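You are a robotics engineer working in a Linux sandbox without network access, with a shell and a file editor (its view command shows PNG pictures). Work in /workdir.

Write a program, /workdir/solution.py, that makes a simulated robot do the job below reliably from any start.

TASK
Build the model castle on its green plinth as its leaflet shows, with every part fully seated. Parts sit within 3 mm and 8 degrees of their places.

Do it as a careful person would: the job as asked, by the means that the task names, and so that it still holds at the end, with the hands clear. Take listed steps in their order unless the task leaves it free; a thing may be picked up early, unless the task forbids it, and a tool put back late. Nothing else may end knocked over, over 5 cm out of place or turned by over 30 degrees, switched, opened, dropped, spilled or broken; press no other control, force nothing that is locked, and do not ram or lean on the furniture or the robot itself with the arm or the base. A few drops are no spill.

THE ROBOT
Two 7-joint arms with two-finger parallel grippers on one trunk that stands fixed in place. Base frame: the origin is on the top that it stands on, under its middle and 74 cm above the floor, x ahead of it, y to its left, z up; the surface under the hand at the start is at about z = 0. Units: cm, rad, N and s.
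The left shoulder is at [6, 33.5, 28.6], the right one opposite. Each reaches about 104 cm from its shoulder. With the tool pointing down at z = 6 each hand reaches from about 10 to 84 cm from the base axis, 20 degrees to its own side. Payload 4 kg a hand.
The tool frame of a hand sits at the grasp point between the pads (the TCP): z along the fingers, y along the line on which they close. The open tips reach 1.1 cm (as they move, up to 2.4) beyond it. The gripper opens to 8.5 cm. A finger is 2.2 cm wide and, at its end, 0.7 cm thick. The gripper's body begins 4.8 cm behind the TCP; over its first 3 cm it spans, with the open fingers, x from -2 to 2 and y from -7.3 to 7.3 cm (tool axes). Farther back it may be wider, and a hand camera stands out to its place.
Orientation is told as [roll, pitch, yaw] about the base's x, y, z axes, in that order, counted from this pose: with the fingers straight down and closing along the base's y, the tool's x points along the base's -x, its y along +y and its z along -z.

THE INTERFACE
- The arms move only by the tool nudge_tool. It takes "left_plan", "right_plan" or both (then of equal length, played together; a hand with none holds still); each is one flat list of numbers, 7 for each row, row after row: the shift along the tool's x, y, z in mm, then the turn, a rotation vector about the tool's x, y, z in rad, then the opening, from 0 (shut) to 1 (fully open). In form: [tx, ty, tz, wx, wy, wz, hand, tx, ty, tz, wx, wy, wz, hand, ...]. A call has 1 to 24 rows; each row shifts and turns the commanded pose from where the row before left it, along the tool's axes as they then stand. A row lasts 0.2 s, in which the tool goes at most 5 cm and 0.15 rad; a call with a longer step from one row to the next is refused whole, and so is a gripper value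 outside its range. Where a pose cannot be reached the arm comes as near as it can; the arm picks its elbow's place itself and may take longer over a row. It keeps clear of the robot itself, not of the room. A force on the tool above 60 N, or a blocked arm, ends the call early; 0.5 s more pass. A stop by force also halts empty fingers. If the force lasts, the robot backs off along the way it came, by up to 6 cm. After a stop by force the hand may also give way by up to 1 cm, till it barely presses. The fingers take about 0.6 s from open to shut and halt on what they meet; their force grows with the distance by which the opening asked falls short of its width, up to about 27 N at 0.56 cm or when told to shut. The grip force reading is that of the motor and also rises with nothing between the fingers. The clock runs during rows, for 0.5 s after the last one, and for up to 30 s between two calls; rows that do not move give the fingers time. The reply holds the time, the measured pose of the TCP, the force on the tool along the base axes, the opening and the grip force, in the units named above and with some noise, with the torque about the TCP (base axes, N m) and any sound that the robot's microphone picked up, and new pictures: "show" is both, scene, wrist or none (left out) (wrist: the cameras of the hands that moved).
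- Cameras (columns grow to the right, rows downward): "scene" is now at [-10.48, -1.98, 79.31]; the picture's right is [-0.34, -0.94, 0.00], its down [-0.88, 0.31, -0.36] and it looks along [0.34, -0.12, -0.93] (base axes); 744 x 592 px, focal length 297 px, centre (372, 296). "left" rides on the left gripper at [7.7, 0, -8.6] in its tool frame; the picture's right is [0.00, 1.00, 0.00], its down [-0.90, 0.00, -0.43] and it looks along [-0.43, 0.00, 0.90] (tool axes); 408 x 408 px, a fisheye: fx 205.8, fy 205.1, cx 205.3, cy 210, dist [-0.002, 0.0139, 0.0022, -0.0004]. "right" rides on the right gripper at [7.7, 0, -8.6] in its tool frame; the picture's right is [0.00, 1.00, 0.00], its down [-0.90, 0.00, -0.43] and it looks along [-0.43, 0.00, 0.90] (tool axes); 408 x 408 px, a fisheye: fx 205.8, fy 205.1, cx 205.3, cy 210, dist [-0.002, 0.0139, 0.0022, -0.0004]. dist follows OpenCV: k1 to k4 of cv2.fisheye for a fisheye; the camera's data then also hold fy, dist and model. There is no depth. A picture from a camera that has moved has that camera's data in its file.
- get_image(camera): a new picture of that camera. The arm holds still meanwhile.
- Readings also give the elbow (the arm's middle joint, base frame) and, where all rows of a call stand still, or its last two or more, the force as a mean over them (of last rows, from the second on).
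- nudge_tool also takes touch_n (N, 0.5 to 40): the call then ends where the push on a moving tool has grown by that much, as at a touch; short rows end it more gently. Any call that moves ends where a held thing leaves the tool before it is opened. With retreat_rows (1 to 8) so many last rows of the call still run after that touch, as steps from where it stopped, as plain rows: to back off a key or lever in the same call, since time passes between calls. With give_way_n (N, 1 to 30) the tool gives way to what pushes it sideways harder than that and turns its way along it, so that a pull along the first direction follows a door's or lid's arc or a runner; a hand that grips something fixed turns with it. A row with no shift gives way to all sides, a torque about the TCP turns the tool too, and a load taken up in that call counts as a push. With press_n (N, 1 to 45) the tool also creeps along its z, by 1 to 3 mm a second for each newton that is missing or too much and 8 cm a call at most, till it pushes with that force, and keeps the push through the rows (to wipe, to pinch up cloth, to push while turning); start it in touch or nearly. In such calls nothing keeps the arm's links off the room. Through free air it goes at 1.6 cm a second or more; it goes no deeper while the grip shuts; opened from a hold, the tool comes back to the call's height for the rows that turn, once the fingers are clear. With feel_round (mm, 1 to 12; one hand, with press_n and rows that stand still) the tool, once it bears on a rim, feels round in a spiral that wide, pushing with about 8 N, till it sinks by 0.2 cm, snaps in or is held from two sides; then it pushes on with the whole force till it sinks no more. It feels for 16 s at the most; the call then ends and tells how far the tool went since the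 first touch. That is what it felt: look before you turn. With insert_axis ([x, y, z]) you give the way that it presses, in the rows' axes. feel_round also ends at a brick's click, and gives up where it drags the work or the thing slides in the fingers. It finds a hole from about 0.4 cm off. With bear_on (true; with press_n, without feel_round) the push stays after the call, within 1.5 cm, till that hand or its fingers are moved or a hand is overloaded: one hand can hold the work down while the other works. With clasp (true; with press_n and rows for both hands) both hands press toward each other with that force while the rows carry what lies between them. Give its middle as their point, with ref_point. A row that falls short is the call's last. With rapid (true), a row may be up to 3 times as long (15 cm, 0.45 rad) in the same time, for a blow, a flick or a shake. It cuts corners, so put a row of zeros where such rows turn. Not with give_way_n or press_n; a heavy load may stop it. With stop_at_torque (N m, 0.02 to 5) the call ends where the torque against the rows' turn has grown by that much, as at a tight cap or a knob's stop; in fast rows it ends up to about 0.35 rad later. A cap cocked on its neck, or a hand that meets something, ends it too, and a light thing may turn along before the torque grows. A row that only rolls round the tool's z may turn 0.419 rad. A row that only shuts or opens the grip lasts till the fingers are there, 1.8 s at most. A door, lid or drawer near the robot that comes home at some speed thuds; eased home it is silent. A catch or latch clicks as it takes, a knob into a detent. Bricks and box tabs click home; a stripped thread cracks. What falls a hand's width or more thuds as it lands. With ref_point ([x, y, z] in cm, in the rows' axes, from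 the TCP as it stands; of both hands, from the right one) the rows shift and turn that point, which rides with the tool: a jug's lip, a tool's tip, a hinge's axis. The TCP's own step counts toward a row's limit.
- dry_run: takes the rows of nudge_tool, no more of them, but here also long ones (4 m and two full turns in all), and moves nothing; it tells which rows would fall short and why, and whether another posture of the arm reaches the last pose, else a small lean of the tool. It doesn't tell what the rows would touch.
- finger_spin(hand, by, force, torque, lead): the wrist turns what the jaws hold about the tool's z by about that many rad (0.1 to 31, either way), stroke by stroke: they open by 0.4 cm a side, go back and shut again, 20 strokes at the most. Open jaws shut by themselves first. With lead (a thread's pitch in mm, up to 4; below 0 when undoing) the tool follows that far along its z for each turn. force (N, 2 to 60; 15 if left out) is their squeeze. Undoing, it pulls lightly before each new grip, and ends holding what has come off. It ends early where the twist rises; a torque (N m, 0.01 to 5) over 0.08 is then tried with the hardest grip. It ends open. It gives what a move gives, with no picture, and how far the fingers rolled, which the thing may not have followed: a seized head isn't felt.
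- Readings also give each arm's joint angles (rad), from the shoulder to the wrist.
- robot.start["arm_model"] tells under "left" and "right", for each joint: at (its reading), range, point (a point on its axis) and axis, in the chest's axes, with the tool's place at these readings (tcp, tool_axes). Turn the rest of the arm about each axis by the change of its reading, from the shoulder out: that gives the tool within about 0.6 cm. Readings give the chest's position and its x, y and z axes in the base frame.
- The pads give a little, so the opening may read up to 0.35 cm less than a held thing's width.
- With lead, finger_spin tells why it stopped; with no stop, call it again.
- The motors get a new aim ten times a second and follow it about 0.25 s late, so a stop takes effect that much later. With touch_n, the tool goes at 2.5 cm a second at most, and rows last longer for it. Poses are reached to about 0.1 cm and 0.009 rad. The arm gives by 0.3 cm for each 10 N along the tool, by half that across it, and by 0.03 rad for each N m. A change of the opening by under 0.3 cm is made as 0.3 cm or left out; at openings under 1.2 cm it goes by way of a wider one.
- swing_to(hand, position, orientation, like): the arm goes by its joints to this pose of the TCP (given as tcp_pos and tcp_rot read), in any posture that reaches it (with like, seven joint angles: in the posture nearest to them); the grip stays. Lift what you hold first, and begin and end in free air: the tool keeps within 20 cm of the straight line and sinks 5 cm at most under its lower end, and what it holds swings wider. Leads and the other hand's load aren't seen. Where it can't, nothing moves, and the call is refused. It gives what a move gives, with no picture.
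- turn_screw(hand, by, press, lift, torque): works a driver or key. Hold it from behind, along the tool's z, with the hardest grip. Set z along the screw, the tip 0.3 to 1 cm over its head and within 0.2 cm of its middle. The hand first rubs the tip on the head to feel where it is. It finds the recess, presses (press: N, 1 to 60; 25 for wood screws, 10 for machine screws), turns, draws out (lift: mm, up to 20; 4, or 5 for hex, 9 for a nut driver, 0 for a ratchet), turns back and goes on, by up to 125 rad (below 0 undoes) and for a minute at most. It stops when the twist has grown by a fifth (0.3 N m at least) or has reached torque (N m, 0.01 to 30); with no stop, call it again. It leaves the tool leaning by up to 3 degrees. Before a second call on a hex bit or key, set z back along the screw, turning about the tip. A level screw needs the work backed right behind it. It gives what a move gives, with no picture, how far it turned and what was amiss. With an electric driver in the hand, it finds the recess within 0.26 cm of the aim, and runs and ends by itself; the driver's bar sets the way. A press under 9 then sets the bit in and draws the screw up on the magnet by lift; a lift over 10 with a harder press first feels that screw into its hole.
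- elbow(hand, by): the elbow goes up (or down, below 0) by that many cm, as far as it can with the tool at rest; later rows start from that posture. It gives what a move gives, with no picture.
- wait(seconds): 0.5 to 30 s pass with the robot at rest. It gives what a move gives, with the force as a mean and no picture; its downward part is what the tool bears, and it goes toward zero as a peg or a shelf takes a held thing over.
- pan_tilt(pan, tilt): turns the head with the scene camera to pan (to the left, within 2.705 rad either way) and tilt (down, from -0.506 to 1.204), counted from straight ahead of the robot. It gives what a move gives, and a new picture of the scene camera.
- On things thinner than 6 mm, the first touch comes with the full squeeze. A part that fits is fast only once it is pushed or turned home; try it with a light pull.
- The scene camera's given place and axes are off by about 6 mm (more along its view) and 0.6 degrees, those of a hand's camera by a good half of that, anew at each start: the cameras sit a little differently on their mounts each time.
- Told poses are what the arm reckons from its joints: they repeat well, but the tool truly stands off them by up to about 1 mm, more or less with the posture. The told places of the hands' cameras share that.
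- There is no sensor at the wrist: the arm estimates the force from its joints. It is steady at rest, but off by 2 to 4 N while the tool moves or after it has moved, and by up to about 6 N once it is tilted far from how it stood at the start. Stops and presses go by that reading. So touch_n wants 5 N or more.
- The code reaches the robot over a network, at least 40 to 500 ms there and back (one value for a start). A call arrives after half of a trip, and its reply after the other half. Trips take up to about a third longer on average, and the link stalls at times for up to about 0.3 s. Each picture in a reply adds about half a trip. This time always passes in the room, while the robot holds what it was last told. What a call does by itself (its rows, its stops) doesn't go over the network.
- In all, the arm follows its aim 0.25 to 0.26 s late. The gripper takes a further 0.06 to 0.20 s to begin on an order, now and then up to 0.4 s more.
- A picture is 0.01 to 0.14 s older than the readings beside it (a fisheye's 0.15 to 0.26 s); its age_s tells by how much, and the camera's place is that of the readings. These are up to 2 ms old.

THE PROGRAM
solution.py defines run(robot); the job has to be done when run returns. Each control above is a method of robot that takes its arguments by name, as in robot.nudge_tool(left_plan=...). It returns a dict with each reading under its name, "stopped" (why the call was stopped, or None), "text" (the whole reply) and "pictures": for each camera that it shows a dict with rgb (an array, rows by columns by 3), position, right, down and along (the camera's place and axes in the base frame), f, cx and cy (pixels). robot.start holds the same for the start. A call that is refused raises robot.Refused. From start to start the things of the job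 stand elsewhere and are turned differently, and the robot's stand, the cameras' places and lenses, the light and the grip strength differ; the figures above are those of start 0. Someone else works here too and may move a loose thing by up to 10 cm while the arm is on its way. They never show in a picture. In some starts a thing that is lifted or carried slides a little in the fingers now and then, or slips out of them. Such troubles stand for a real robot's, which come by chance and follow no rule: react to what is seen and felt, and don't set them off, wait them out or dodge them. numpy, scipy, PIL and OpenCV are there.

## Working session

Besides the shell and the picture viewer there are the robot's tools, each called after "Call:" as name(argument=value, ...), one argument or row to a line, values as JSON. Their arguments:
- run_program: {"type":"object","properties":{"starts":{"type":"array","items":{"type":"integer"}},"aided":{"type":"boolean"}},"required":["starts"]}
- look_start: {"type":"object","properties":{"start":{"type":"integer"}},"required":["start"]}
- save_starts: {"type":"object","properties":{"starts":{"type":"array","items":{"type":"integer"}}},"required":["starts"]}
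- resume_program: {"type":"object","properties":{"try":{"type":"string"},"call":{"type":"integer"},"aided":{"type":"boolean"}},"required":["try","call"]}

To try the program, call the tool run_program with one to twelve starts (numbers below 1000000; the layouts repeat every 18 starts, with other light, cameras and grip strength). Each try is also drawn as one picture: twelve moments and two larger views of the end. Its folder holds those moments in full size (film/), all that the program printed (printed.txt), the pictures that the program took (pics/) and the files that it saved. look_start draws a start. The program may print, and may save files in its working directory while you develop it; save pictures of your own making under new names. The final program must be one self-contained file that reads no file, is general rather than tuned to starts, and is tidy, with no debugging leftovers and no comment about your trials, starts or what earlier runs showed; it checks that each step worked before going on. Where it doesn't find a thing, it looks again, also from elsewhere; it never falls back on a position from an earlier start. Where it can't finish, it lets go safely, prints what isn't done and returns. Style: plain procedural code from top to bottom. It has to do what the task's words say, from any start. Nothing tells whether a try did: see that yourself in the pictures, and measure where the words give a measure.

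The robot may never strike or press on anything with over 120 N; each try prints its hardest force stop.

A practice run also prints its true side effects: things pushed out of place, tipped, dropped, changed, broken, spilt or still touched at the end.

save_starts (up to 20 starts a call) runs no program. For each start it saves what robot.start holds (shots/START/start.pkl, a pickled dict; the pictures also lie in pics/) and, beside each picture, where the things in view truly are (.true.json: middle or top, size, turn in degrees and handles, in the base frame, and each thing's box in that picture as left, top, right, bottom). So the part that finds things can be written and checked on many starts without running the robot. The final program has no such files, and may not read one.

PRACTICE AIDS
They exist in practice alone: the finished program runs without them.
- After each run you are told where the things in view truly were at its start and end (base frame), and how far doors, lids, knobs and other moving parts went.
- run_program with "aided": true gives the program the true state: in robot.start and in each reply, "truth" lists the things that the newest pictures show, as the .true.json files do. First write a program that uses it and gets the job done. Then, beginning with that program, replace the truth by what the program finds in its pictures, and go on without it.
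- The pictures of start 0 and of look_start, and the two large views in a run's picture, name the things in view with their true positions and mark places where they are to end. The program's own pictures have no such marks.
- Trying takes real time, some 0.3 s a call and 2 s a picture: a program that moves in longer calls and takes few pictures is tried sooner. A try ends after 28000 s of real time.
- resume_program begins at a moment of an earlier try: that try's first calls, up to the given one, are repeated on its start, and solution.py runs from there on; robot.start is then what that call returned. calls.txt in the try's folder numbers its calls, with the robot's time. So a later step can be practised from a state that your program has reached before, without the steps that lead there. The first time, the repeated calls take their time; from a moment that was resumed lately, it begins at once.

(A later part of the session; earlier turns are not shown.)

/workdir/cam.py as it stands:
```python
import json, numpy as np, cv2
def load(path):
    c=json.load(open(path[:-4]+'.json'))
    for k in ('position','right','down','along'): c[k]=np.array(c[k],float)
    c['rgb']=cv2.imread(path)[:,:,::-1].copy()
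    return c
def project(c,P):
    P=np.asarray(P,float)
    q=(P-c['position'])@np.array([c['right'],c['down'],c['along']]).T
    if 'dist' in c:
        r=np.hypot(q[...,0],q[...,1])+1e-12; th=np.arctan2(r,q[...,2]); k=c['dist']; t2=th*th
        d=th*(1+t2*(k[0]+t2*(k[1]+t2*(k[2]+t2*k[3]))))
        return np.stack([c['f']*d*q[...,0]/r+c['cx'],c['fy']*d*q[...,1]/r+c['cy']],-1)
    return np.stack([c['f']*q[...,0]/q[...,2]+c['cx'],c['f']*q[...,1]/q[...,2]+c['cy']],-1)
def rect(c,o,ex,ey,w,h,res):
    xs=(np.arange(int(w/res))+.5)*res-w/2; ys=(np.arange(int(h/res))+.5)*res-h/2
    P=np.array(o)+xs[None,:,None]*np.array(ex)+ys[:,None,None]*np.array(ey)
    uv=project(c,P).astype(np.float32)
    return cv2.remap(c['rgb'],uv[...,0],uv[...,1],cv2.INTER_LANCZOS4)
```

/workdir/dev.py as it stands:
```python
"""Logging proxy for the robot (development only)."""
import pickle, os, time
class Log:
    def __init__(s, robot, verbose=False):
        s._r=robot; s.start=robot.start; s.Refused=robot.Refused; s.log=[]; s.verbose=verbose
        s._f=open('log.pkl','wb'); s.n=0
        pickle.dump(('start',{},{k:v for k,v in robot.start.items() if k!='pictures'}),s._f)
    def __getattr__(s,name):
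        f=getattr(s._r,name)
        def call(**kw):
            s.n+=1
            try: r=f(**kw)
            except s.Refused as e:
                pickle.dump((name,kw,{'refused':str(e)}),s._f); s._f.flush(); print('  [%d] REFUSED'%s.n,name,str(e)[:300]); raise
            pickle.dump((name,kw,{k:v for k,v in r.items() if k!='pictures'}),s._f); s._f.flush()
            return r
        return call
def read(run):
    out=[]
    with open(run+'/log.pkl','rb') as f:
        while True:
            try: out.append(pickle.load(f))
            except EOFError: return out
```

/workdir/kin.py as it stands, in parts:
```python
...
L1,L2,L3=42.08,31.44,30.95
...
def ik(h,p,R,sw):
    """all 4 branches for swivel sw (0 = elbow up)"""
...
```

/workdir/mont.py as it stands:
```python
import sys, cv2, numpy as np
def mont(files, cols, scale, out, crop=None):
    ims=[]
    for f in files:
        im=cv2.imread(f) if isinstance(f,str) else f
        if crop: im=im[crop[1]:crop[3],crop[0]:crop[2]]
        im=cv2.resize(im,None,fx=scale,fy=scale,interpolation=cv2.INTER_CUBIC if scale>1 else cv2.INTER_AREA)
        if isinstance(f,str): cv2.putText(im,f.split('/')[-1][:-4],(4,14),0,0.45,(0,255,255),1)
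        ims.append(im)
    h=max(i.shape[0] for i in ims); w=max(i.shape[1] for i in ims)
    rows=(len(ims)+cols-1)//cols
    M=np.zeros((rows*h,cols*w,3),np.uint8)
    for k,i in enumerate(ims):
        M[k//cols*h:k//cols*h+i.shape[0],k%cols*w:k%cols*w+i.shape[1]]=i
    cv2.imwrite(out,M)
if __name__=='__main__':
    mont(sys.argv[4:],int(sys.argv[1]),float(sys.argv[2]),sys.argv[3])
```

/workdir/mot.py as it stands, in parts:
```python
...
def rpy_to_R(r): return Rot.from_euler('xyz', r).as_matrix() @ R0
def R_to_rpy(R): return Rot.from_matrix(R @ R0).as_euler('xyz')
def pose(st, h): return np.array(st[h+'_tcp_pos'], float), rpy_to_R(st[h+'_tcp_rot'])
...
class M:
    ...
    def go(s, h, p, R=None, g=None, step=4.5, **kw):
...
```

Call:
run_program(
  starts=[10],
  aided=true,
)

```text
start 10: the program ran to its end; ended at 108 s after 37 calls; force stops 0; side effects: none; picture: runs/006_start10/film.png
truly, at the start (base frame, cm): long castle wall middle [45.0, -17.4, 3.2], turned -84.0 degrees; short castle wall middle [27.4, -36.5, 3.2], turned 157.0 degrees; short castle wall middle [18.6, -12.8, 3.2], turned 123.0 degrees; castle gate middle [41.0, 13.0, 4.2], turned -90.0 degrees; portcullis middle [32.5, -28.5, 4.6], turned -90.0 degrees; gatehouse top middle [51.8, 13.4, 1.3], turned -90.0 degrees; grey tower foot middle [16.0, 29.6, 2.6], turned -65.0 degrees; white turret middle [50.3, 24.5, 2.8], turned 56.0 degrees; blue turret roof middle [20.5, 22.1, 3.0], turned -4.0 degrees; grey tower foot middle [34.2, 7.2, 3.1], turned -172.0 degrees; white turret middle [18.4, 12.3, 3.1], turned -2.0 degrees; blue turret roof middle [16.9, -0.5, 2.8], turned 27.0 degrees; castle keep middle [12.4, -40.2, 2.0], turned -150.0 degrees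; keep battlement middle [35.9, -36.2, 2.3], turned 151.0 degrees; red flag middle [41.5, -43.5, 3.5], turned -90.0 degrees; castle leaflet middle [62.9, -12.8, 13.3], turned -92.0 degrees
truly, at the end (base frame, cm): long castle wall middle [45.0, -17.4, 3.2], turned -84.0 degrees; short castle wall middle [27.4, -36.5, 3.2], turned 157.0 degrees; short castle wall middle [18.6, -12.8, 3.2], turned 123.0 degrees; castle gate middle [41.0, 13.0, 4.2], turned -90.0 degrees; portcullis middle [32.5, -28.5, 4.6], turned -90.0 degrees; gatehouse top middle [51.8, 13.4, 1.3], turned -90.0 degrees; grey tower foot middle [16.0, 29.6, 2.6], turned -65.0 degrees; white turret middle [50.3, 24.5, 2.8], turned 56.0 degrees; blue turret roof middle [20.5, 22.1, 3.0], turned -4.0 degrees; grey tower foot middle [34.2, 7.2, 3.1], turned -172.0 degrees; white turret middle [18.4, 12.3, 3.1], turned -2.0 degrees; blue turret roof middle [16.9, -0.5, 2.8], turned 27.0 degrees; castle keep middle [12.4, -40.2, 2.0], turned -150.0 degrees; keep battlement middle [35.9, -36.2, 2.3], turned 151.0 degrees; red flag middle [41.5, -43.5, 3.5], turned -90.0 degrees; castle leaflet middle [62.9, -12.8, 13.3], turned -92.0 degrees
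-0.782, 0.164, -0.829, 1.761, 0.126, 1.271, 3.063]
right_elbow: [9.99, -37.98, 70.19]
left joints allow a turn about the tool's z of: [3.142, -4.189]
chest position: [-0.01, 0.0, 28.59]
chest axes: [[1.0, 0.0, 0.0], [0.0, 1.0, 0.0], [0.0, 0.0, 1.0]]
head pan, tilt: [-0.208, 1.107]
swing want [0.37 0.2  0.   1.83 0.   1.11 1.21]
  t 49.6 None [ 0.   -0.03 -0.03]
   q [0.37 0.2  0.01 1.83 0.   1.11 1.21] sw -0.02 elbow [13.91, 30.48, 69.81] fkerr [-0.07 -0.   -0.01]
left to [40 20 25] err [0.   0.02 0.  ] ang 0.0022 t 51.7
   q [ 0.46  0.19  0.12  1.84 -0.02  1.11  0.31] sw 0.01 elbow [13.5, 29.91, 69.9] fkerr [-0.04  0.04 -0.06]
left to [40 20 25] err [ 0.01  0.02 -0.01] ang 0.0032 t 54.0
   q [ 0.56  0.2   0.24  1.84 -0.05  1.11 -0.67] sw 0.04 elbow [13.3, 29.12, 69.82] fkerr [-0.03 -0.01 -0.05]
left to [40 20 25] err [ 0.02 -0.03  0.02] ang 0.0035 t 56.3
   q [ 0.7   0.2   0.41  1.84 -0.09  1.12 -1.62] sw 0.08 elbow [12.98, 27.79, 69.79] fkerr [-0.    0.03 -0.04]
left to [40 20 25] err [-0.02  0.02  0.03] ang 0.004 t 58.6
   q [ 0.81  0.2   0.55  1.85 -0.12  1.12 -2.58] sw 0.12 elbow [12.49, 27.0, 69.69] fkerr [-0.05 -0.01 -0.05]
left to [40 20 25] err [ 0.   -0.01 -0.03] ang 0.0061 t 60.7
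   q [ 1.32  0.38  1.29  1.86 -0.39  1.2  -3.06] sw 0.46 elbow [10.89, 17.69, 67.51] fkerr [-0.02  0.02 -0.01]
swing want [ 0.37  0.2   0.    1.83  0.    1.11 -2.01]
  t 64.9 None [-0.01 -0.03  0.04]
   q [ 0.38  0.2   0.03  1.83 -0.01  1.11 -2.  ] sw -0.01 elbow [13.81, 30.41, 69.9] fkerr [-0.02 -0.   -0.02]
swing want [0.37 0.2  0.   1.83 0.   1.11 2.28]
  t 78.1 None [-0.01  0.02  0.01]
   q [ 0.31  0.2  -0.06  1.83  0.01  1.11  2.27] sw -0.03 elbow [13.9, 31.0, 69.89] fkerr [0.05 0.02 0.02]
swing want [ 0.7   0.62  0.    1.52 -0.43  1.57 -0.57]
  t 87.2 None [ 0.01 -0.02  0.02]
   q [ 0.7   0.62 -0.01  1.52 -0.43  1.57 -0.57] sw -0.03 elbow [25.19, 17.6, 62.68] fkerr [0.01 0.02 0.04]
swing want [ 0.25  0.26  0.    2.16 -0.53  1.27 -0.55]
  t 90.0 None [0.01 0.03 0.  ]
   q [ 0.24  0.26  0.    2.17 -0.53  1.27 -0.54] sw -0.02 elbow [16.51, 31.0, 69.31] fkerr [-0.03 -0.01 -0.02]
swing want [-1.57  0.52 -3.14  2.43  0.    0.93 -3.14]
  t 98.8 None [-0.03 -0.01 -0.01]
   q [-1.57  0.52 -3.02  2.43  0.03  0.93 -3.05] sw 0.06 elbow [4.21, 53.59, 65.3] fkerr [-0.01 -0.05  0.07]
swing want [ 0.71  0.47  0.    1.18 -0.57  2.08 -0.84]
  t 107.3 None [ 0.02  0.02 -0.02]
   q [ 0.62  0.48 -0.16  1.17 -0.52  2.05 -0.9 ] sw -0.12 elbow [22.21, 22.1, 65.91] fkerr [0.   0.   0.02]
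```

```bash
cd /workdir; head -64 runs/006_start10/printed.txt | cut -c1-330; python3 mont.py 4 1.15 v/a.png $(ls runs/006_start10/pics/*left.png | tail -4)
```

```text
   q [ 0.09  0.42 -0.64  1.48  0.26  1.32  2.39] sw -0.32 elbow [22.78, 32.2, 67.1] fkerr [ 0.01  0.04 -0.  ]
dict_keys(['stopped', 'text', 'left hand would fall short', 'truth', 'pictures']) left hand would fall short: row 2 (row 2: joint 6, 7 at its end (1 is at the shoulder); short by 0.1 cm and 1.414 rad; another posture of the arm reaches the last pose)
left hand would fall short: row 1 (row 1: the arm would meet the robot's body; short by 6.9 cm and 0.0 rad; no clear posture reaches the last pose from here; it does with the tool turned by [0.367, 0.367, 0.0] rad about the base axes)
right to [ 40 -35  30] err [-0.05 -0.08  0.07] ang 0.003 t 1.9
   q [-0.79  0.16 -0.83  1.76  0.12  1.27  3.07] sw 0.17 elbow [9.99, -37.98, 70.19] fkerr [-0.01 -0.   -0.  ]
swing want [0.37 0.2  0.   1.83 0.   1.11 1.21]
  t 6.2 None [-0.03  0.   -0.02]
   q [ 0.36  0.2  -0.01  1.83  0.    1.11  1.21] sw -0.02 elbow [13.99, 30.62, 69.81] fkerr [-0.01 -0.06 -0.04]
left to [40 20 25] err [-0.01 -0.01 -0.01] ang 0.002 t 7.1
   q [ 0.36  0.2  -0.01  1.83  0.    1.11  1.21] sw -0.02 elbow [13.99, 30.62, 69.81] fkerr [-0.03 -0.05 -0.05]
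left to [40 20 15] err [0.1  0.01 0.04] ang 0.0 t 8.4
   q [ 0.35  0.35 -0.02  2.    0.01  0.79  1.2 ] sw -0.03 elbow [19.71, 28.62, 68.1] fkerr [ 0.04 -0.05  0.03]
left to [40 20 25] err [-0.13  0.02  0.06] ang 0.0046 t 9.8
   q [ 0.34  0.19 -0.03  1.83  0.01  1.11  1.2 ] sw -0.03 elbow [13.81, 30.79, 69.88] fkerr [-0.   -0.02 -0.01]
left to [30  0 25] err [0.16 0.02 0.01] ang 0.0028 t 12.2
   q [ 0.81  0.3  -0.17  1.69  0.05  1.15  0.58] sw -0.08 elbow [15.0, 24.29, 68.8] fkerr [-0.02 -0.01  0.02]
left to [40 20 25] err [-0.05 -0.15 -0.09] ang 0.0022 t 14.7
   q [ 0.35  0.2  -0.02  1.83  0.01  1.11  1.2 ] sw -0.03 elbow [14.0, 30.7, 69.8] fkerr [-0.02 -0.01 -0.03]
swing want [ 1.32  0.48  1.37  1.83 -0.5   1.25  1.77]
  t 19.7 None [ 0.02  0.03 -0.01]
   q [ 1.34  0.39  1.34  1.86 -0.41  1.21  1.7 ] sw 0.49 elbow [10.81, 17.0, 67.21] fkerr [-0.04 -0.07  0.03]
left to [40 20 25] err [0.02 0.02 0.  ] ang 0.0 t 20.6
   q [ 1.34  0.39  1.34  1.86 -0.41  1.21  1.7 ] sw 0.49 elbow [10.81, 17.0, 67.21] fkerr [-0.04 -0.06  0.02]
left to [40 20 15] err [-0.12  0.04  0.05] ang 0.0035 t 22.1
   q [ 1.17  0.53  1.15  2.05 -0.61  0.95  1.88] sw 0.54 elbow [15.39, 13.22, 64.5] fkerr [-0.04  0.01 -0.03]
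left to [40 20 25] err [ 0.02 -0.07  0.04] ang 0.0057 t 23.4
   q [ 1.33  0.38  1.31  1.86 -0.4   1.21  1.68] sw 0.48 elbow [10.78, 17.39, 67.4] fkerr [ 0.04  0.02 -0.02]
left to [30  0 25] err [ 0.06  0.02 -0.04] ang 0.0035 t 25.9
   q [ 1.8   0.54  1.32  1.73 -0.54  1.31  1.21] sw 0.64 elbow [1.98, 11.28, 64.41] fkerr [-0.04 -0.01 -0.02]
left to [40 20 25] err [ 0.01 -0.07 -0.01] ang 0.0 t 28.4
   q [ 1.34  0.39  1.33  1.86 -0.41  1.22  1.69] sw 0.49 elbow [10.81, 16.89, 67.21] fkerr [-0.01  0.    0.03]
swing want [-0.59  0.48 -1.37  1.83  0.5   1.25  0.65]
  t 35.9 None [-0.04 -0.05 -0.05]
   q [-0.54  0.49 -1.29  1.8   0.5   1.24  0.67] sw -0.60 elbow [22.11, 43.78, 66.0] fkerr [-0.01  0.06 -0.02]
left to [40 20 25] err [0.07 0.   0.06] ang 0.0 t 36.8
   q [-0.54  0.49 -1.29  1.8   0.5   1.24  0.67] sw -0.60 elbow [22.11, 43.78, 66.0] fkerr [-0.01 -0.01 -0.03]
left to [40 20 15] err [0.07 0.12 0.01] ang 0.0 t 38.9
   q [-0.41  0.62 -1.12  1.98  0.68  0.98  0.52] sw -0.62 elbow [27.7, 43.29, 63.1] fkerr [ 0.02 -0.08 -0.  ]
left to [40 20 25] err [-0.1  -0.06  0.02] ang 0.0022 t 40.2
   q [-0.54  0.49 -1.3   1.81  0.5   1.23  0.67] sw -0.59 elbow [21.91, 43.71, 66.0] fkerr [0.08 0.04 0.02]
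left to [30  0 25] err [-0.04  0.04 -0.12] ang 0.0052 t 42.1
   q [ 0.2   0.53 -1.13  1.68  0.5   1.26  0.13] sw -0.59 elbow [26.58, 29.81, 65.09] fkerr [-0.04 -0.05 -0.  ]
left to [40 20 25] err [ 0.   -0.1   0.04] ang 0.0033 t 44.6
   q [-0.53  0.49 -1.29  1.8   0.5   1.24  0.67] sw -0.59 elbow [22.01, 43.6, 66.01] fkerr [ 0.05  0.04 -0.02]
time: 44.6
left_tcp_pos: [40.0, 19.9, 25.04]
left_tcp_rot: [0.0, 0.0, 1.571]
left_force: [-0.5, 1.1, -1.0]
left_moment: [-0.02, -0.18, 0.04]
left_grip_width: 8.51
left_finger_force: 0.1
left_joint angles: [-0.534, 0.489, -1.293, 1.803, 0.499, 1.237, 0.667]
left_elbow: [22.01, 43.6, 66.01]
right_tcp_pos: [39.97, -34.99, 30.06]
right_tcp_rot: [0.001, -0.002, -0.002]
right_force: [1.2, 0.9, -0.3]
right_moment: [-0.21, 0.31, -0.15]
right_grip_width: 8.51
right_finger_force: 0.0
right_joint angles: [-0.782, 0.164, -0.829, 1.761, 0.126, 1.271, 3.063]
right_elbow: [9.99, -37.98, 70.19]
left joints allow a turn about the tool's z of: [3.142, -4.189]
chest position: [-0.01, 0.0, 28.59]
chest axes: [[1.0, 0.0, 0.0], [0.0, 1.0, 0.0], [0.0, 0.0, 1.0]]
```

View /workdir/v/a.png

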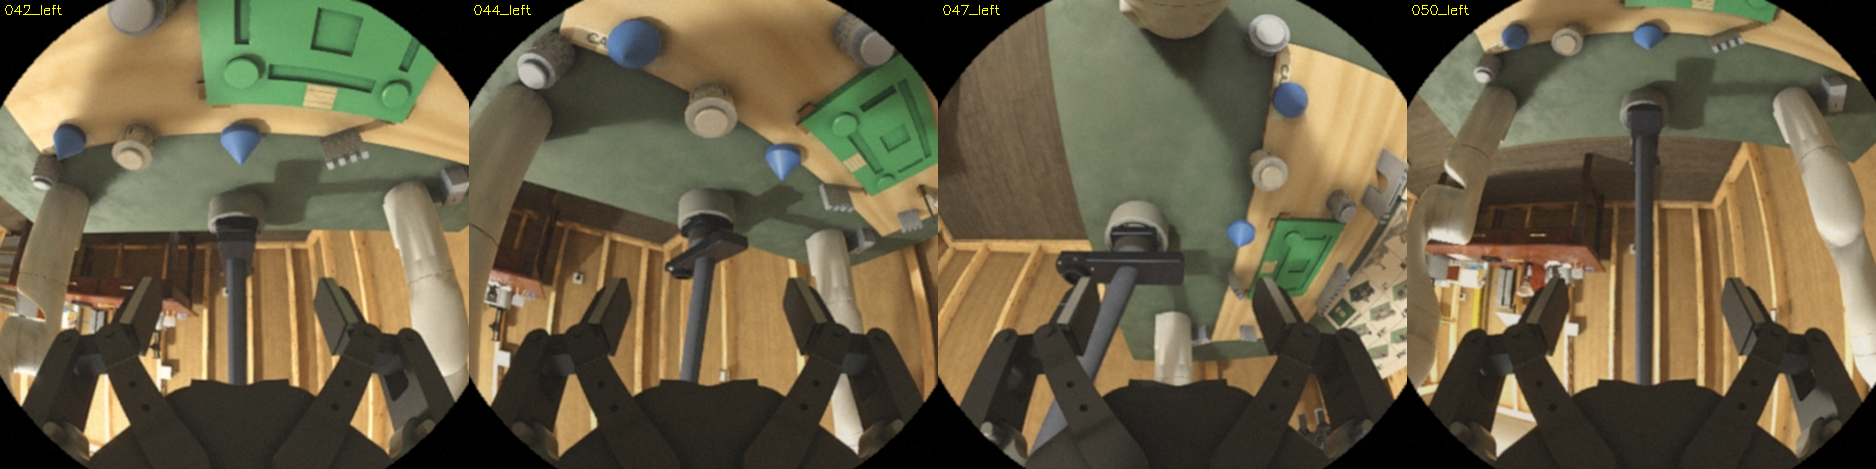

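```bash
cd /workdir
cat > solution.py <<'EOF'
import sys, os, json
sys.path.insert(0, '/workdir')
import numpy as np
from mot import *
from kin import *
from dev import Log
np.set_printoptions(precision=2,suppress=True,linewidth=200)
def hold(m,h,g,n=1,**kw):
    m.g[h]=g
    m.st=m.r.nudge_tool(**{h+'_plan':[0,0,0,0,0,0,g]*n},**kw)
    return m.st
def run(robot):
    robot=Log(robot); m = M(robot)
    def swing(h,p,R,sw,br=0):
        q=ik(h,p,R,sw)[br]
        m.st=robot.swing_to(hand=h,position=[float(x) for x in p],orientation=[float(x) for x in R_to_rpy(R)],like=[float(x) for x in q])
    T=json.load(open('/workdir/shots/10/pics/000_scene.true.json'))['things']
    h,o='right','left'
    Pc=np.array([40,5,30.])
    zB=np.array([0,-1,0.]); xB=np.array([0,0,1.]); RB=np.array([xB,np.cross(zB,xB),zB]).T
    def pB(d,up=6.5): return Pc-RB@np.array([up,0,-8.6+d])
    m.go(o,[40,25,35]); m.go(h,[40,-20,30],rpy_to_R([0,0,np.pi/2]))
    swing(o,pB(10)+[0,20,5],RB,0); hold(m,o,1)
    # gripper pictures
    m.go(h,Pc+[0,0,-3]); m.go(o,pB(13))
    for g in (1,.75,.5,.25,0):
        hold(m,h,g); robot.get_image(camera=o); robot.get_image(camera=h)
    m.go(h,Pc+[0,0,-6]); m.go(o,pB(24)); hold(m,h,1); robot.get_image(camera=o)
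    m.go(h,Pc+[0,0,-6],rpy_to_R([0,0,np.pi])); robot.get_image(camera=o)
    m.go(h,Pc+[0,0,-3]); m.go(o,pB(15));  robot.get_image(camera=o)
    for i,w,ztip,yaw,d in [(3,1.6,5.2,90,10),(5,6.2,0.8,180,8.5),(10,5,3.6,90,8.5),(8,4.8,1.15,90,8.5)]:
        t=T[i]; print('=====',t['name'])
        c=np.array(t['centre'])
        R=rpy_to_R([0,0,np.radians(yaw)])
        m.go(o,pB(10)+[0,28,8])
        m.go(h,[c[0],c[1],14],R,g=min(1,(w+1.5)/8.5))
        robot.get_image(camera=h)
        tip=1.05+np.sqrt(5.715**2-(w/2-.49)**2)-4.3
        m.go(h,[c[0],c[1],ztip+tip],R)
        hold(m,h,0); print('grip',m.st[h+'_grip_width'],m.st[h+'_finger_force'])
        pg=pose(m.st,h)[0]
        m.go(h,[c[0],c[1],22],R)
        robot.get_image(camera=h)
        off=pg[2]-c[2]
        m.go(h,Pc+[0,0,off],rpy_to_R([0,0,np.pi]))
        m.go(o,pB(d),RB)
        robot.get_image(camera=o)
        for y in (np.pi*.75,np.pi/2)+((np.pi/4,0) if i==5 else ()):
            m.go(h,Pc+[0,0,off],rpy_to_R([0,0,y]))
            robot.get_image(camera=o)
        m.go(h,Pc+[0,0,off],rpy_to_R([0,0,np.pi/2]))
        for tl in (0.8,1.5):
            Rt=Rot.from_rotvec([tl,0,0]).as_matrix()@rpy_to_R([0,0,np.pi/2])
            m.go(h,Pc-Rt[:,2]*off-[0,1.5*(tl>1),0],Rt)
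            robot.get_image(camera=o)
        m.go(o,pB(10)+[0,28,8])
        m.go(h,[c[0],c[1],22],R)
        m.go(h,pg+[0,0,2],R)
        m.go(h,pg+[0,0,0.03],R,step=0.5)
        hold(m,h,min(1,(w+1.5)/8.5))
        m.go(h,[c[0],c[1],22],R)
EOF
```

```text
(no output)
```

Call:
run_program(
  starts=[10],
  aided=true,
)

```text
start 10: the program ran to its end; ended at 175 s after 136 calls; force stops 2, the hardest at 75 N; side effects: none; picture: runs/007_start10/film.png
truly, at the start (base frame, cm): long castle wall middle [45.0, -17.4, 3.2], turned -84.0 degrees; short castle wall middle [27.4, -36.5, 3.2], turned 157.0 degrees; short castle wall middle [18.6, -12.8, 3.2], turned 123.0 degrees; castle gate middle [41.0, 13.0, 4.2], turned -90.0 degrees; portcullis middle [32.5, -28.5, 4.6], turned -90.0 degrees; gatehouse top middle [51.8, 13.4, 1.3], turned -90.0 degrees; grey tower foot middle [16.0, 29.6, 2.6], turned -65.0 degrees; white turret middle [50.3, 24.5, 2.8], turned 56.0 degrees; blue turret roof middle [20.5, 22.1, 3.0], turned -4.0 degrees; grey tower foot middle [34.2, 7.2, 3.1], turned -172.0 degrees; white turret middle [18.4, 12.3, 3.1], turned -2.0 degrees; blue turret roof middle [16.9, -0.5, 2.8], turned 27.0 degrees; castle keep middle [12.4, -40.2, 2.0], turned -150.0 degrees; keep battlement middle [35.9, -36.2, 2.3], turned 151.0 degrees; red flag middle [41.5, -43.5, 3.5], turned -90.0 degrees; castle leaflet middle [62.9, -12.8, 13.3], turned -92.0 degrees
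truly, at the end (base frame, cm): long castle wall middle [44.3, -20.6, 3.2], turned -86.0 degrees; short castle wall middle [26.2, -39.4, 3.2], turned 155.0 degrees; short castle wall middle [18.0, -15.4, 3.2], turned 121.0 degrees; castle gate middle [45.7, 15.3, 2.7], turned -47.0 degrees; portcullis middle [31.2, -31.5, 4.6], turned -92.0 degrees; gatehouse top middle [51.8, 13.4, 1.3], turned -90.0 degrees; grey tower foot middle [16.6, 29.1, 2.2], turned -70.0 degrees; white turret middle [51.5, 22.2, 2.7], turned 90.0 degrees; blue turret roof middle [20.5, 18.6, 3.0], turned 9.0 degrees; grey tower foot middle [33.3, 4.8, 3.1], turned -167.0 degrees; white turret middle [31.2, -2.1, 4.4], turned 71.0 degrees; blue turret roof middle [16.0, -2.3, 2.6], turned 4.0 degrees; castle keep middle [12.2, -40.3, 2.0], turned 27.0 degrees; keep battlement middle [34.8, -39.1, 2.3], turned 149.0 degrees; castle plinth middle [30.0, -11.6, 2.0], turned -92.0 degrees; castle parts board middle [33.0, -11.7, 1.2], turned -92.0 degrees
 t 99.8
right to [51.8 13.4 22. ] err [-13.74 -22.25  11.6 ] ang 1.7089 t 102.2
===== white turret
left to [40.  34.4 31.5] err [-0.01  0.   -0.05] ang 0.001 t 103.2
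right to [18.4 12.3 14. ] err [-0.15 -0.12 -0.06] ang 0.0055 t 106.2
right to [18.4 12.3  5.7] err [ 0.02 -0.05 -0.02] ang 0.0031 t 107.7
grip 5.02 35.5
right to [18.4 12.3 22. ] err [-0.02  0.   -0.03] ang 0.002 t 111.8
right to [40.    5.   32.63] err [-14.62   4.97  -7.37] ang 1.0696 t 113.9
left to [40.   4.9 23.5] err [-0.04  0.12  0.04] ang 0.0023 t 116.7
right to [40.    5.   32.63] err [-14.59   4.81  -7.27] ang 0.2772 t 118.0
stopped stopped in row 4 (right hand): the held thing left the tool; the commanded pose is now the measured one
right to [40.    5.   32.63] err [-1.93  0.47 -0.93] ang 0.0547 t 119.7
right to [40.    5.   32.63] err [-1.15  0.23 -0.5 ] ang 0.0241 t 121.0
right to [40.    3.11 31.83] err [ 0.04 -0.05 -0.03] ang 0.0052 t 122.9
right to [40.    0.88 30.19] err [-0.1  -0.02  0.04] ang 0.08 t 127.5
left to [40.  34.4 31.5] err [-0.02 -0.03 -0.06] ang 0.0044 t 129.9
right to [18.4 12.3 22. ] err [-0.03  0.02 -0.02] ang 0.002 t 132.9
right to [18.45 12.25  7.73] err [ 0.1   0.04 -0.05] ang 0.002 t 134.4
right to [18.45 12.25  5.76] err [ 0.   -0.02 -0.02] ang 0.0092 t 135.9
right to [18.4 12.3 22. ] err [0.08 0.01 0.11] ang 0.004 t 139.1
===== blue turret roof
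left to [40.  34.4 31.5] err [-0.03 -0.01  0.02] ang 0.001 t 140.8
right to [20.5 22.1 14. ] err [-0.1   0.02  0.02] ang 0.0086 t 142.1
right to [20.5  22.1   3.29] err [0.14 0.1  0.01] ang 0.0057 t 143.8
grip 0.0 25.4
right to [20.5 22.1 22. ] err [-0.14  0.05  0.04] ang 0.0075 t 147.0
right to [40.    5.   30.29] err [-15.03  13.05  -6.36] ang 1.2026 t 149.0
left to [40.   4.9 23.5] err [-0.15 -0.12  0.01] ang 0.0041 t 151.3
right to [40.    5.   30.29] err [-14.9   12.71  -6.3 ] ang 0.4182 t 152.5
right to [40.    5.   30.29] err [ 0.04  0.12 -0.02] ang 0.0063 t 155.3
right to [40.    5.   30.29] err [0. 0. 0.] ang 0.0059 t 157.3
right to [40.    4.79 30.2 ] err [ 0.03 -0.12 -0.  ] ang 0.0046 t 159.4
right to [40.    3.21 30.02] err [-0.11  0.2   0.07] ang 0.0885 t 161.8
left to [40.  34.4 31.5] err [0.06 0.06 0.  ] ang 0.0022 t 164.4
right to [20.5 22.1 22. ] err [-0.01  0.05 -0.02] ang 0.001 t 167.5
right to [20.66 22.19  5.29] err [-0.05 -0.02  0.01] ang 0.001 t 169.0
right to [20.66 22.19  3.32] err [ 0.04  0.02 -0.02] ang 0.0002 t 170.5
right to [20.5 22.1 22. ] err [ 0.08 -0.01 -0.06] ang 0.0018 t 174.6
```

```bash
cd /workdir; python3 -c "
from dev import read
import numpy as np
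L=read('runs/007_start10')
base=set(L[1][2].keys())
for i,(n,kw,r) in enumerate(L):
    if n in('get_image','start'): continue
    ex={k:v for k,v in r.items() if k not in base and 'allow' not in k}
    if ex or r.get('stopped'): print(i,n,r['time'],r['right_tcp_pos'],r['right_tcp_rot'],r['right_joint angles'],r['left_tcp_pos'],r.get('stopped'),ex)
" | cut -c1-420 | head -30; sed -n 1,45p runs/007_start10/printed.txt | cut -c1-120 | awk '{ if ($0 ~ /ang 0.0[01]/) next; print }'
```

```text
4 nudge_tool 10.9 [40.01, -19.9, 30.04] [0.005, 0.0, 1.53] [-0.349, 1.155, -2.164, 1.688, 1.019, 2.049, 3.065] [39.97, 26.34, 28.5] None {'left_mean force': [0.21, -1.64, -6.45], 'right_mean force': [0.92, -0.8, -0.16]}
7 nudge_tool 16.8 [40.08, 4.97, 27.11] [-0.002, -0.002, 1.529] [0.262, 1.124, -1.799, 1.274, 1.189, 1.897, 3.019] [40.22, 9.53, 23.51] None {'left_mean force': [-0.35, -2.36, -3.65], 'right_mean force': [-0.5, 0.62, -0.41]}
10 nudge_tool 19.5 [40.08, 4.97, 27.1] [-0.002, -0.002, 1.529] [0.262, 1.124, -1.799, 1.274, 1.189, 1.897, 3.019] [40.22, 9.52, 23.51] None {'left_mean force': [-0.35, -2.36, -3.65], 'right_mean force': [-0.49, 0.6, -0.43]}
13 nudge_tool 21.3 [40.01, 4.96, 27.06] [-0.002, -0.002, 1.529] [0.262, 1.124, -1.799, 1.276, 1.189, 1.895, 3.018] [40.22, 9.52, 23.51] None {'left_mean force': [-0.34, -2.34, -3.66], 'right_mean force': [0.22, -0.14, -0.37]}
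16 nudge_tool 23.0 [40.0, 4.96, 27.06] [-0.002, -0.002, 1.529] [0.262, 1.124, -1.799, 1.276, 1.189, 1.895, 3.018] [40.22, 9.52, 23.51] None {'left_mean force': [-0.35, -2.36, -3.68], 'right_mean force': [0.81, -0.45, -0.5]}
19 nudge_tool 25.0 [40.0, 4.96, 27.06] [-0.002, -0.002, 1.529] [0.262, 1.124, -1.799, 1.276, 1.189, 1.895, 3.018] [40.22, 9.52, 23.51] None {'left_mean force': [-0.36, -2.35, -3.67], 'right_mean force': [0.77, -0.48, -0.48]}
24 nudge_tool 29.5 [40.01, 5.0, 23.96] [-0.002, -0.002, 1.529] [0.244, 1.162, -1.772, 1.344, 1.204, 1.841, 2.991] [39.92, 20.43, 23.48] None {'left_mean force': [-0.99, -4.23, -3.55], 'right_mean force': [0.95, -0.1, 0.32]}
26 nudge_tool 31.1 [39.93, 4.97, 23.92] [0.002, -0.005, 1.674] [0.304, 1.316, -2.018, 1.349, 1.395, 2.047, 3.061] [39.93, 20.42, 23.49] None {'right hand out of reach, approached as far as the arm can': 'row 2 (row 2: joint 6, 7 at its end (1 is at the shoulder); short by 0.1 cm and 0.122 rad)'}
28 nudge_tool 32.4 [39.75, 4.98, 24.89] [0.0, -0.005, 1.674] [0.309, 1.297, -2.019, 1.333, 1.382, 2.054, 3.063] [39.92, 20.43, 23.48] None {'right hand out of reach, approached as far as the arm can': 'row 1 (row 1: joint 6, 7 at its end (1 is at the shoulder); short by 2.1 cm and 0.0 rad)'}
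35 nudge_tool 41.0 [41.03, 13.03, 7.63] [-0.002, -0.005, 1.569] [0.4, 1.464, -1.684, 1.288, 1.503, 1.703, 3.014] [40.01, 34.39, 31.54] None {'left_mean force': [-0.31, -1.65, -4.5], 'right_mean force': [0.47, -1.23, 0.0]}
38 nudge_tool 44.0 [40.76, 12.87, 21.94] [-0.002, -0.005, 1.569] [0.497, 1.367, -2.014, 1.105, 1.581, 2.051, 3.065] [40.01, 34.39, 31.54] None {'right hand out of reach, approached as far as the arm can': 'row 1 (row 1: joint 6, 7 at its end (1 is at the shoulder); short by 1.2 cm and 0.14 rad)'}
39 nudge_tool 46.4 [42.02, 8.27, 20.49] [-0.002, 0.023, 1.572] [0.393, 1.396, -2.018, 1.232, 1.546, 2.07, 3.044] [40.79, 10.6, 24.22] stopped in row 7 (right hand): the force on the tool passed its limit at 74 N (the readings are from after the stop) (hand on the other arm); the commanded pose is now the measured one {'stops so far': '1, the hardest at 74 N', 'stopped in row 7 (right hand)': 'the force on the tool pa
41 nudge_tool 47.7 [41.82, 8.12, 20.9] [-0.009, 0.026, 1.594] [0.386, 1.37, -1.984, 1.237, 1.511, 2.051, 3.06] [40.78, 10.6, 24.22] None {'right hand out of reach, approached as far as the arm can': 'row 1 (row 1: joint 6, 7 at its end (1 is at the shoulder); short by 1.8 cm and 0.105 rad)', 'stops so far': '1, the hardest at 74 N'}
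43 nudge_tool 49.4 [40.43, 6.04, 29.18] [-0.003, 0.005, 1.573] [0.342, 1.178, -1.943, 1.178, 1.319, 2.051, 3.06] [40.78, 10.6, 24.22] None {'right hand out of reach, approached as far as the arm can': 'row 3 (row 3: joint 6, 7 at its end (1 is at the shoulder); short by 4.4 cm and 0.0 rad)', 'stops so far': '1, the hardest at 74 N'}
45 nudge_tool 50.7 [40.26, 5.67, 30.26] [-0.001, 0.005, 1.573] [0.339, 1.159, -1.946, 1.166, 1.304, 2.063, 3.063] [40.78, 10.61, 24.22] None {'right hand out of reach, approached as far as the arm can': 'row 1 (row 1: joint 6, 7 at its end (1 is at the shoulder); short by 3.2 cm and 0.0 rad)', 'stops so far': '1, the hardest at 74 N'}
46 nudge_tool 52.6 [39.94, 2.52, 32.37] [-0.007, -0.803, 1.569] [-0.199, 1.459, -2.335, 1.862, 1.379, 1.468, 2.92] [40.78, 10.61, 24.22] None {'stops so far': '1, the hardest at 74 N'}
48 nudge_tool 54.9 [40.07, 0.3, 31.75] [-0.153, -1.323, 1.707] [-0.237, 2.002, -2.606, 2.169, 1.627, 1.337, 3.056] [40.78, 10.65, 24.23] stopped in row 5 (right hand): the arm was blocked (upper arm on something outside); the commanded pose is now the measured one {'right hand out of reach, approached as far as the arm can': 'row 5 (row 5: joint 7 at its end (1 is at the shoulder); short by 0.6 cm and 0.122 rad)', 't
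50 nudge_tool 57.1 [40.08, 0.32, 31.73] [-0.153, -1.323, 1.707] [-0.236, 2.004, -2.604, 2.169, 1.627, 1.337, 3.056] [39.95, 34.44, 31.49] None {'the right upper arm leant on something, up to 15 N': '', 'hardest press of base, trunk or arm so far': '43 N', 'stops so far': '2, the hardest at 74 N'}
51 nudge_tool 60.0 [40.72, 12.79, 22.17] [0.005, -0.038, 1.576] [0.478, 1.381, -2.053, 1.138, 1.59, 2.046, 3.06] [39.98, 34.36, 31.5] None {'right hand out of reach, approached as far as the arm can': 'row 10 (row 10: joint 6, 7 at its end (1 is at the shoulder); short by 0.4 cm and 0.035 rad)', 'the right upper arm leant on something, up to 14 N': '', 'hardest press of base, trunk or arm so far': '43 N', 'stops so f
52 nudge_tool 61.3 [41.09, 12.98, 9.63] [0.002, 0.004, 1.569] [0.408, 1.44, -1.707, 1.26, 1.485, 1.742, 3.026] [39.99, 34.35, 31.49] None {'hardest press of base, trunk or arm so far': '43 N', 'stops so far': '2, the hardest at 74 N'}
53 nudge_tool 62.8 [41.01, 13.0, 7.68] [0.0, -0.005, 1.569] [0.398, 1.466, -1.686, 1.288, 1.503, 1.705, 3.014] [39.99, 34.35, 31.49] None {'hardest press of base, trunk or arm so far': '43 N', 'stops so far': '2, the hardest at 74 N'}
54 nudge_tool 64.0 [41.01, 13.02, 7.71] [0.0, -0.005, 1.569] [0.398, 1.466, -1.686, 1.288, 1.503, 1.705, 3.014] [39.99, 34.35, 31.49] None {'left_mean force': [0.29, -1.86, -4.12], 'right_mean force': [1.13, 1.26, 0.54], 'hardest press of base, trunk or arm so far': '43 N', 'stops so far': '2, the hardest at 74 N'}
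55 nudge_tool 65.7 [40.87, 12.98, 20.74] [-0.005, -0.004, 1.571] [0.496, 1.391, -2.018, 1.124, 1.604, 2.047, 3.063] [39.99, 34.35, 31.49] None {'right hand out of reach, approached as far as the arm can': 'row 4 (row 4: joint 6, 7 at its end (1 is at the shoulder); short by 1.2 cm and 0.0 rad)', 'hardest press of base, trunk or arm so far': '43 N', 'stops so far': '2, the hardest at 74 N'}
56 nudge_tool 66.6 [40.86, 12.98, 20.77] [-0.005, -0.002, 1.571] [0.496, 1.391, -2.016, 1.122, 1.602, 2.047, 3.061] [39.99, 34.35, 31.49] None {'hardest press of base, trunk or arm so far': '43 N', 'stops so far': '2, the hardest at 74 N'}
57 nudge_tool 68.0 [40.86, 12.98, 20.76] [-0.005, -0.002, 1.571] [0.496, 1.391, -2.016, 1.124, 1.602, 2.047, 3.061] [39.99, 34.35, 31.49] None {'right hand out of reach, approached as far as the arm can': 'row 1 (row 1: joint 6, 7 at its end (1 is at the shoulder); short by 1.1 cm and 0.14 rad)', 'hardest press of base, trunk or arm so far': '43 N', 'stops so far': '2, the hardest at 74 N'}
59 nudge_tool 69.2 [40.96, 12.86, 20.61] [-0.005, -0.002, 1.571] [0.492, 1.393, -2.016, 1.127, 1.602, 2.046, 3.061] [39.99, 34.35, 31.49] None {'right hand out of reach, approached as far as the arm can': 'row 1 (row 1: joint 6, 7 at its end (1 is at the shoulder); short by 1.7 cm and 0.14 rad)', 'hardest press of base, trunk or arm so far': '43 N', 'stops so far': '2, the hardest at 74 N'}
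60 nudge_tool 70.8 [40.95, 12.87, 20.6] [-0.005, -0.002, 1.571] [0.492, 1.393, -2.016, 1.127, 1.602, 2.046, 3.061] [39.99, 34.35, 31.49] None {'left_mean force': [0.27, -1.83, -4.11], 'right_mean force': [0.6, 0.14, -0.23], 'hardest press of base, trunk or arm so far': '43 N', 'stops so far': '2, the hardest at 74 N'}
61 nudge_tool 71.7 [40.95, 12.87, 20.6] [-0.005, -0.002, 1.571] [0.492, 1.393, -2.016, 1.127, 1.602, 2.046, 3.061] [39.99, 34.35, 31.49] None {'right hand out of reach, approached as far as the arm can': 'row 1 (row 1: joint 6, 7 at its end (1 is at the shoulder); short by 0.9 cm and 0.14 rad)', 'hardest press of base, trunk or arm so far': '43 N', 'stops so far': '2, the hardest at 74 N'}
63 nudge_tool 72.9 [40.85, 12.78, 20.73] [-0.005, -0.002, 1.571] [0.49, 1.391, -2.018, 1.133, 1.599, 2.047, 3.058] [39.99, 34.35, 31.49] None {'right hand out of reach, approached as far as the arm can': 'row 1 (row 1: joint 6, 7 at its end (1 is at the shoulder); short by 2.3 cm and 0.122 rad)', 'hardest press of base, trunk or arm so far': '43 N', 'stops so far': '2, the hardest at 74 N'}
64 nudge_tool 75.3 [41.99, 8.67, 19.47] [-0.012, 0.028, 1.576] [0.403, 1.415, -2.014, 1.241, 1.571, 2.066, 3.042] [40.58, 11.21, 24.91] stopped in row 7 (right hand): the force on the tool passed its limit at 75 N (the readings are from after the stop) (hand on the other arm); the commanded pose is now the measured one {'hardest press of base, trunk or arm so far': '43 N', 'stops so far': '3, the hardest at 75 N', 's
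right to [ 40 -20  30] err [0.05 0.07 0.  ] ang 0.0393 t 5.3
solution.py:23: UserWarning: Gimbal lock detected. Setting third angle to zero since it is not possible to uniquely dete
  swing(o,pB(10)+[0,20,5],RB,0); hold(m,o,1)
right to [40.  5. 24.] err [ 0.02  0.   -0.08] ang 0.0 t 26.5
right to [40.  5. 24.] err [-0.07 -0.03 -0.08] ang 1.4676 t 31.1
===== castle gate
grip 1.6 35.6
right to [40.    5.   33.43] err [  0.76   7.87 -11.49] ang 1.5726 t 44.0
stopped stopped in row 7 (right hand): the force on the tool passed its limit at 74 N (the readings are from after the s
left to [40.   6.4 23.5] err [0.79 4.2  0.72] ang 0.0337 t 46.4
right to [40.    5.   33.43] err [  1.82   3.12 -12.53] ang 0.7625 t 47.7
stopped stopped in row 5 (right hand): the arm was blocked (upper arm on something outside); the commanded pose is now t
right to [40.    0.08 30.24] err [0.07 0.22 1.51] ang 0.1788 t 54.9
right to [41. 13. 22.] err [-0.28 -0.21  0.17] ang 0.0387 t 60.0
===== gatehouse top
right to [51.8 13.4 14. ] err [-10.94  -0.42   6.76] ang 1.5706 t 68.0
right to [51.8  13.4   2.63] err [-10.84  -0.54  17.98] ang 1.5706 t 69.2
grip 0.0 21.3
right to [51.8 13.4 22. ] err [-10.85  -0.53  -1.4 ] ang 1.5706 t 71.7
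right to [40.   5.  49.3] err [  0.85   7.78 -28.57] ang 1.5706 t 72.9
stopped stopped in row 7 (right hand): the force on the tool passed its limit at 75 N (the readings are from after the s
right to [40.   5.  49.3] err [  1.76   3.5  -28.84] ang 0.7618 t 76.5
right to [40.   5.  49.3] err [  1.37   3.04 -25.76] ang 0.0391 t 77.8
right to [40.   5.  49.3] err [ 0.13  0.22 -2.31] ang 0.0676 t 81.5
right to [40.   5.  49.3] err [ 0.1   0.07 -1.47] ang 0.6073 t 83.4
right to [40.   5.  49.3] err [ 0.04 -0.03 -1.37] ang 0.7629 t 85.1Exception ignored on flushing sys.stdout:
BrokenPipeError: [Errno 32] Broken pipe
```

```bash
cd /workdir
cat >> cam.py <<'EOF'
def grid(im,w,h,res,step=1.0,o=(0,0)):
    im=np.ascontiguousarray(im).copy(); ov=im.copy()
    for x in np.arange(np.ceil((o[0]-w/2)/step),(o[0]+w/2)/step)*step:
        u=int(round((x-o[0]+w/2)/res)); cv2.line(ov,(u,0),(u,im.shape[0]),(0,255,255),1); cv2.putText(im,'%g'%x,(u+2,10),0,.35,(255,255,0),1);cv2.putText(ov,'%g'%x,(u+2,10),0,.35,(255,255,0),1)
    for y in np.arange(np.ceil((o[1]-h/2)/step),(o[1]+h/2)/step)*step:
        v=int(round((y-o[1]+h/2)/res)); cv2.line(ov,(0,v),(im.shape[1],v),(0,255,255),1); cv2.putText(im,'%g'%y,(0,v-2),0,.35,(255,255,0),1);cv2.putText(ov,'%g'%y,(0,v-2),0,.35,(255,255,0),1)
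    return cv2.addWeighted(im,.7,ov,.3,0)
EOF
python3 -c "
from cam import *; from dev import read; from mot import *; from mont import mont
import glob
L=read('runs/007_start10')
fs=sorted(glob.glob('runs/007_start10/pics/*.png'))[3:]
k=0; ims=[]
for i,(n,kw,r) in enumerate(L):
    if n=='get_image':
        f=fs[k]; k+=1
        if kw['camera']=='left' and i in (8,14,20,25):
            c=load(f); p,R=pose(last,'right'); print(f,last['right_grip_width'])
            c['rgb']=(255*(c['rgb']/255.)**0.6).astype(np.uint8)
            if i<25: im=grid(rect(c,p+R@[1.1*np.sign((c['position']-p)@R[:,0]),0,-3],R[:,1],R[:,2],18,14,0.02),18,14,0.02,1,(0,-3))
            else: im=grid(rect(c,p+R@[0,0,-10],R[:,1],R[:,2],36,28,0.04),36,28,0.04,2,(0,-10))
            ims.append(im[:,:,::-1])
    else: last=r
mont(ims,2,1,'v/a.png')"
```

```text
runs/007_start10/pics/011_left.png 8.51
runs/007_start10/pics/017_left.png 4.22
runs/007_start10/pics/024_left.png 0.0
runs/007_start10/pics/030_left.png 8.51
```

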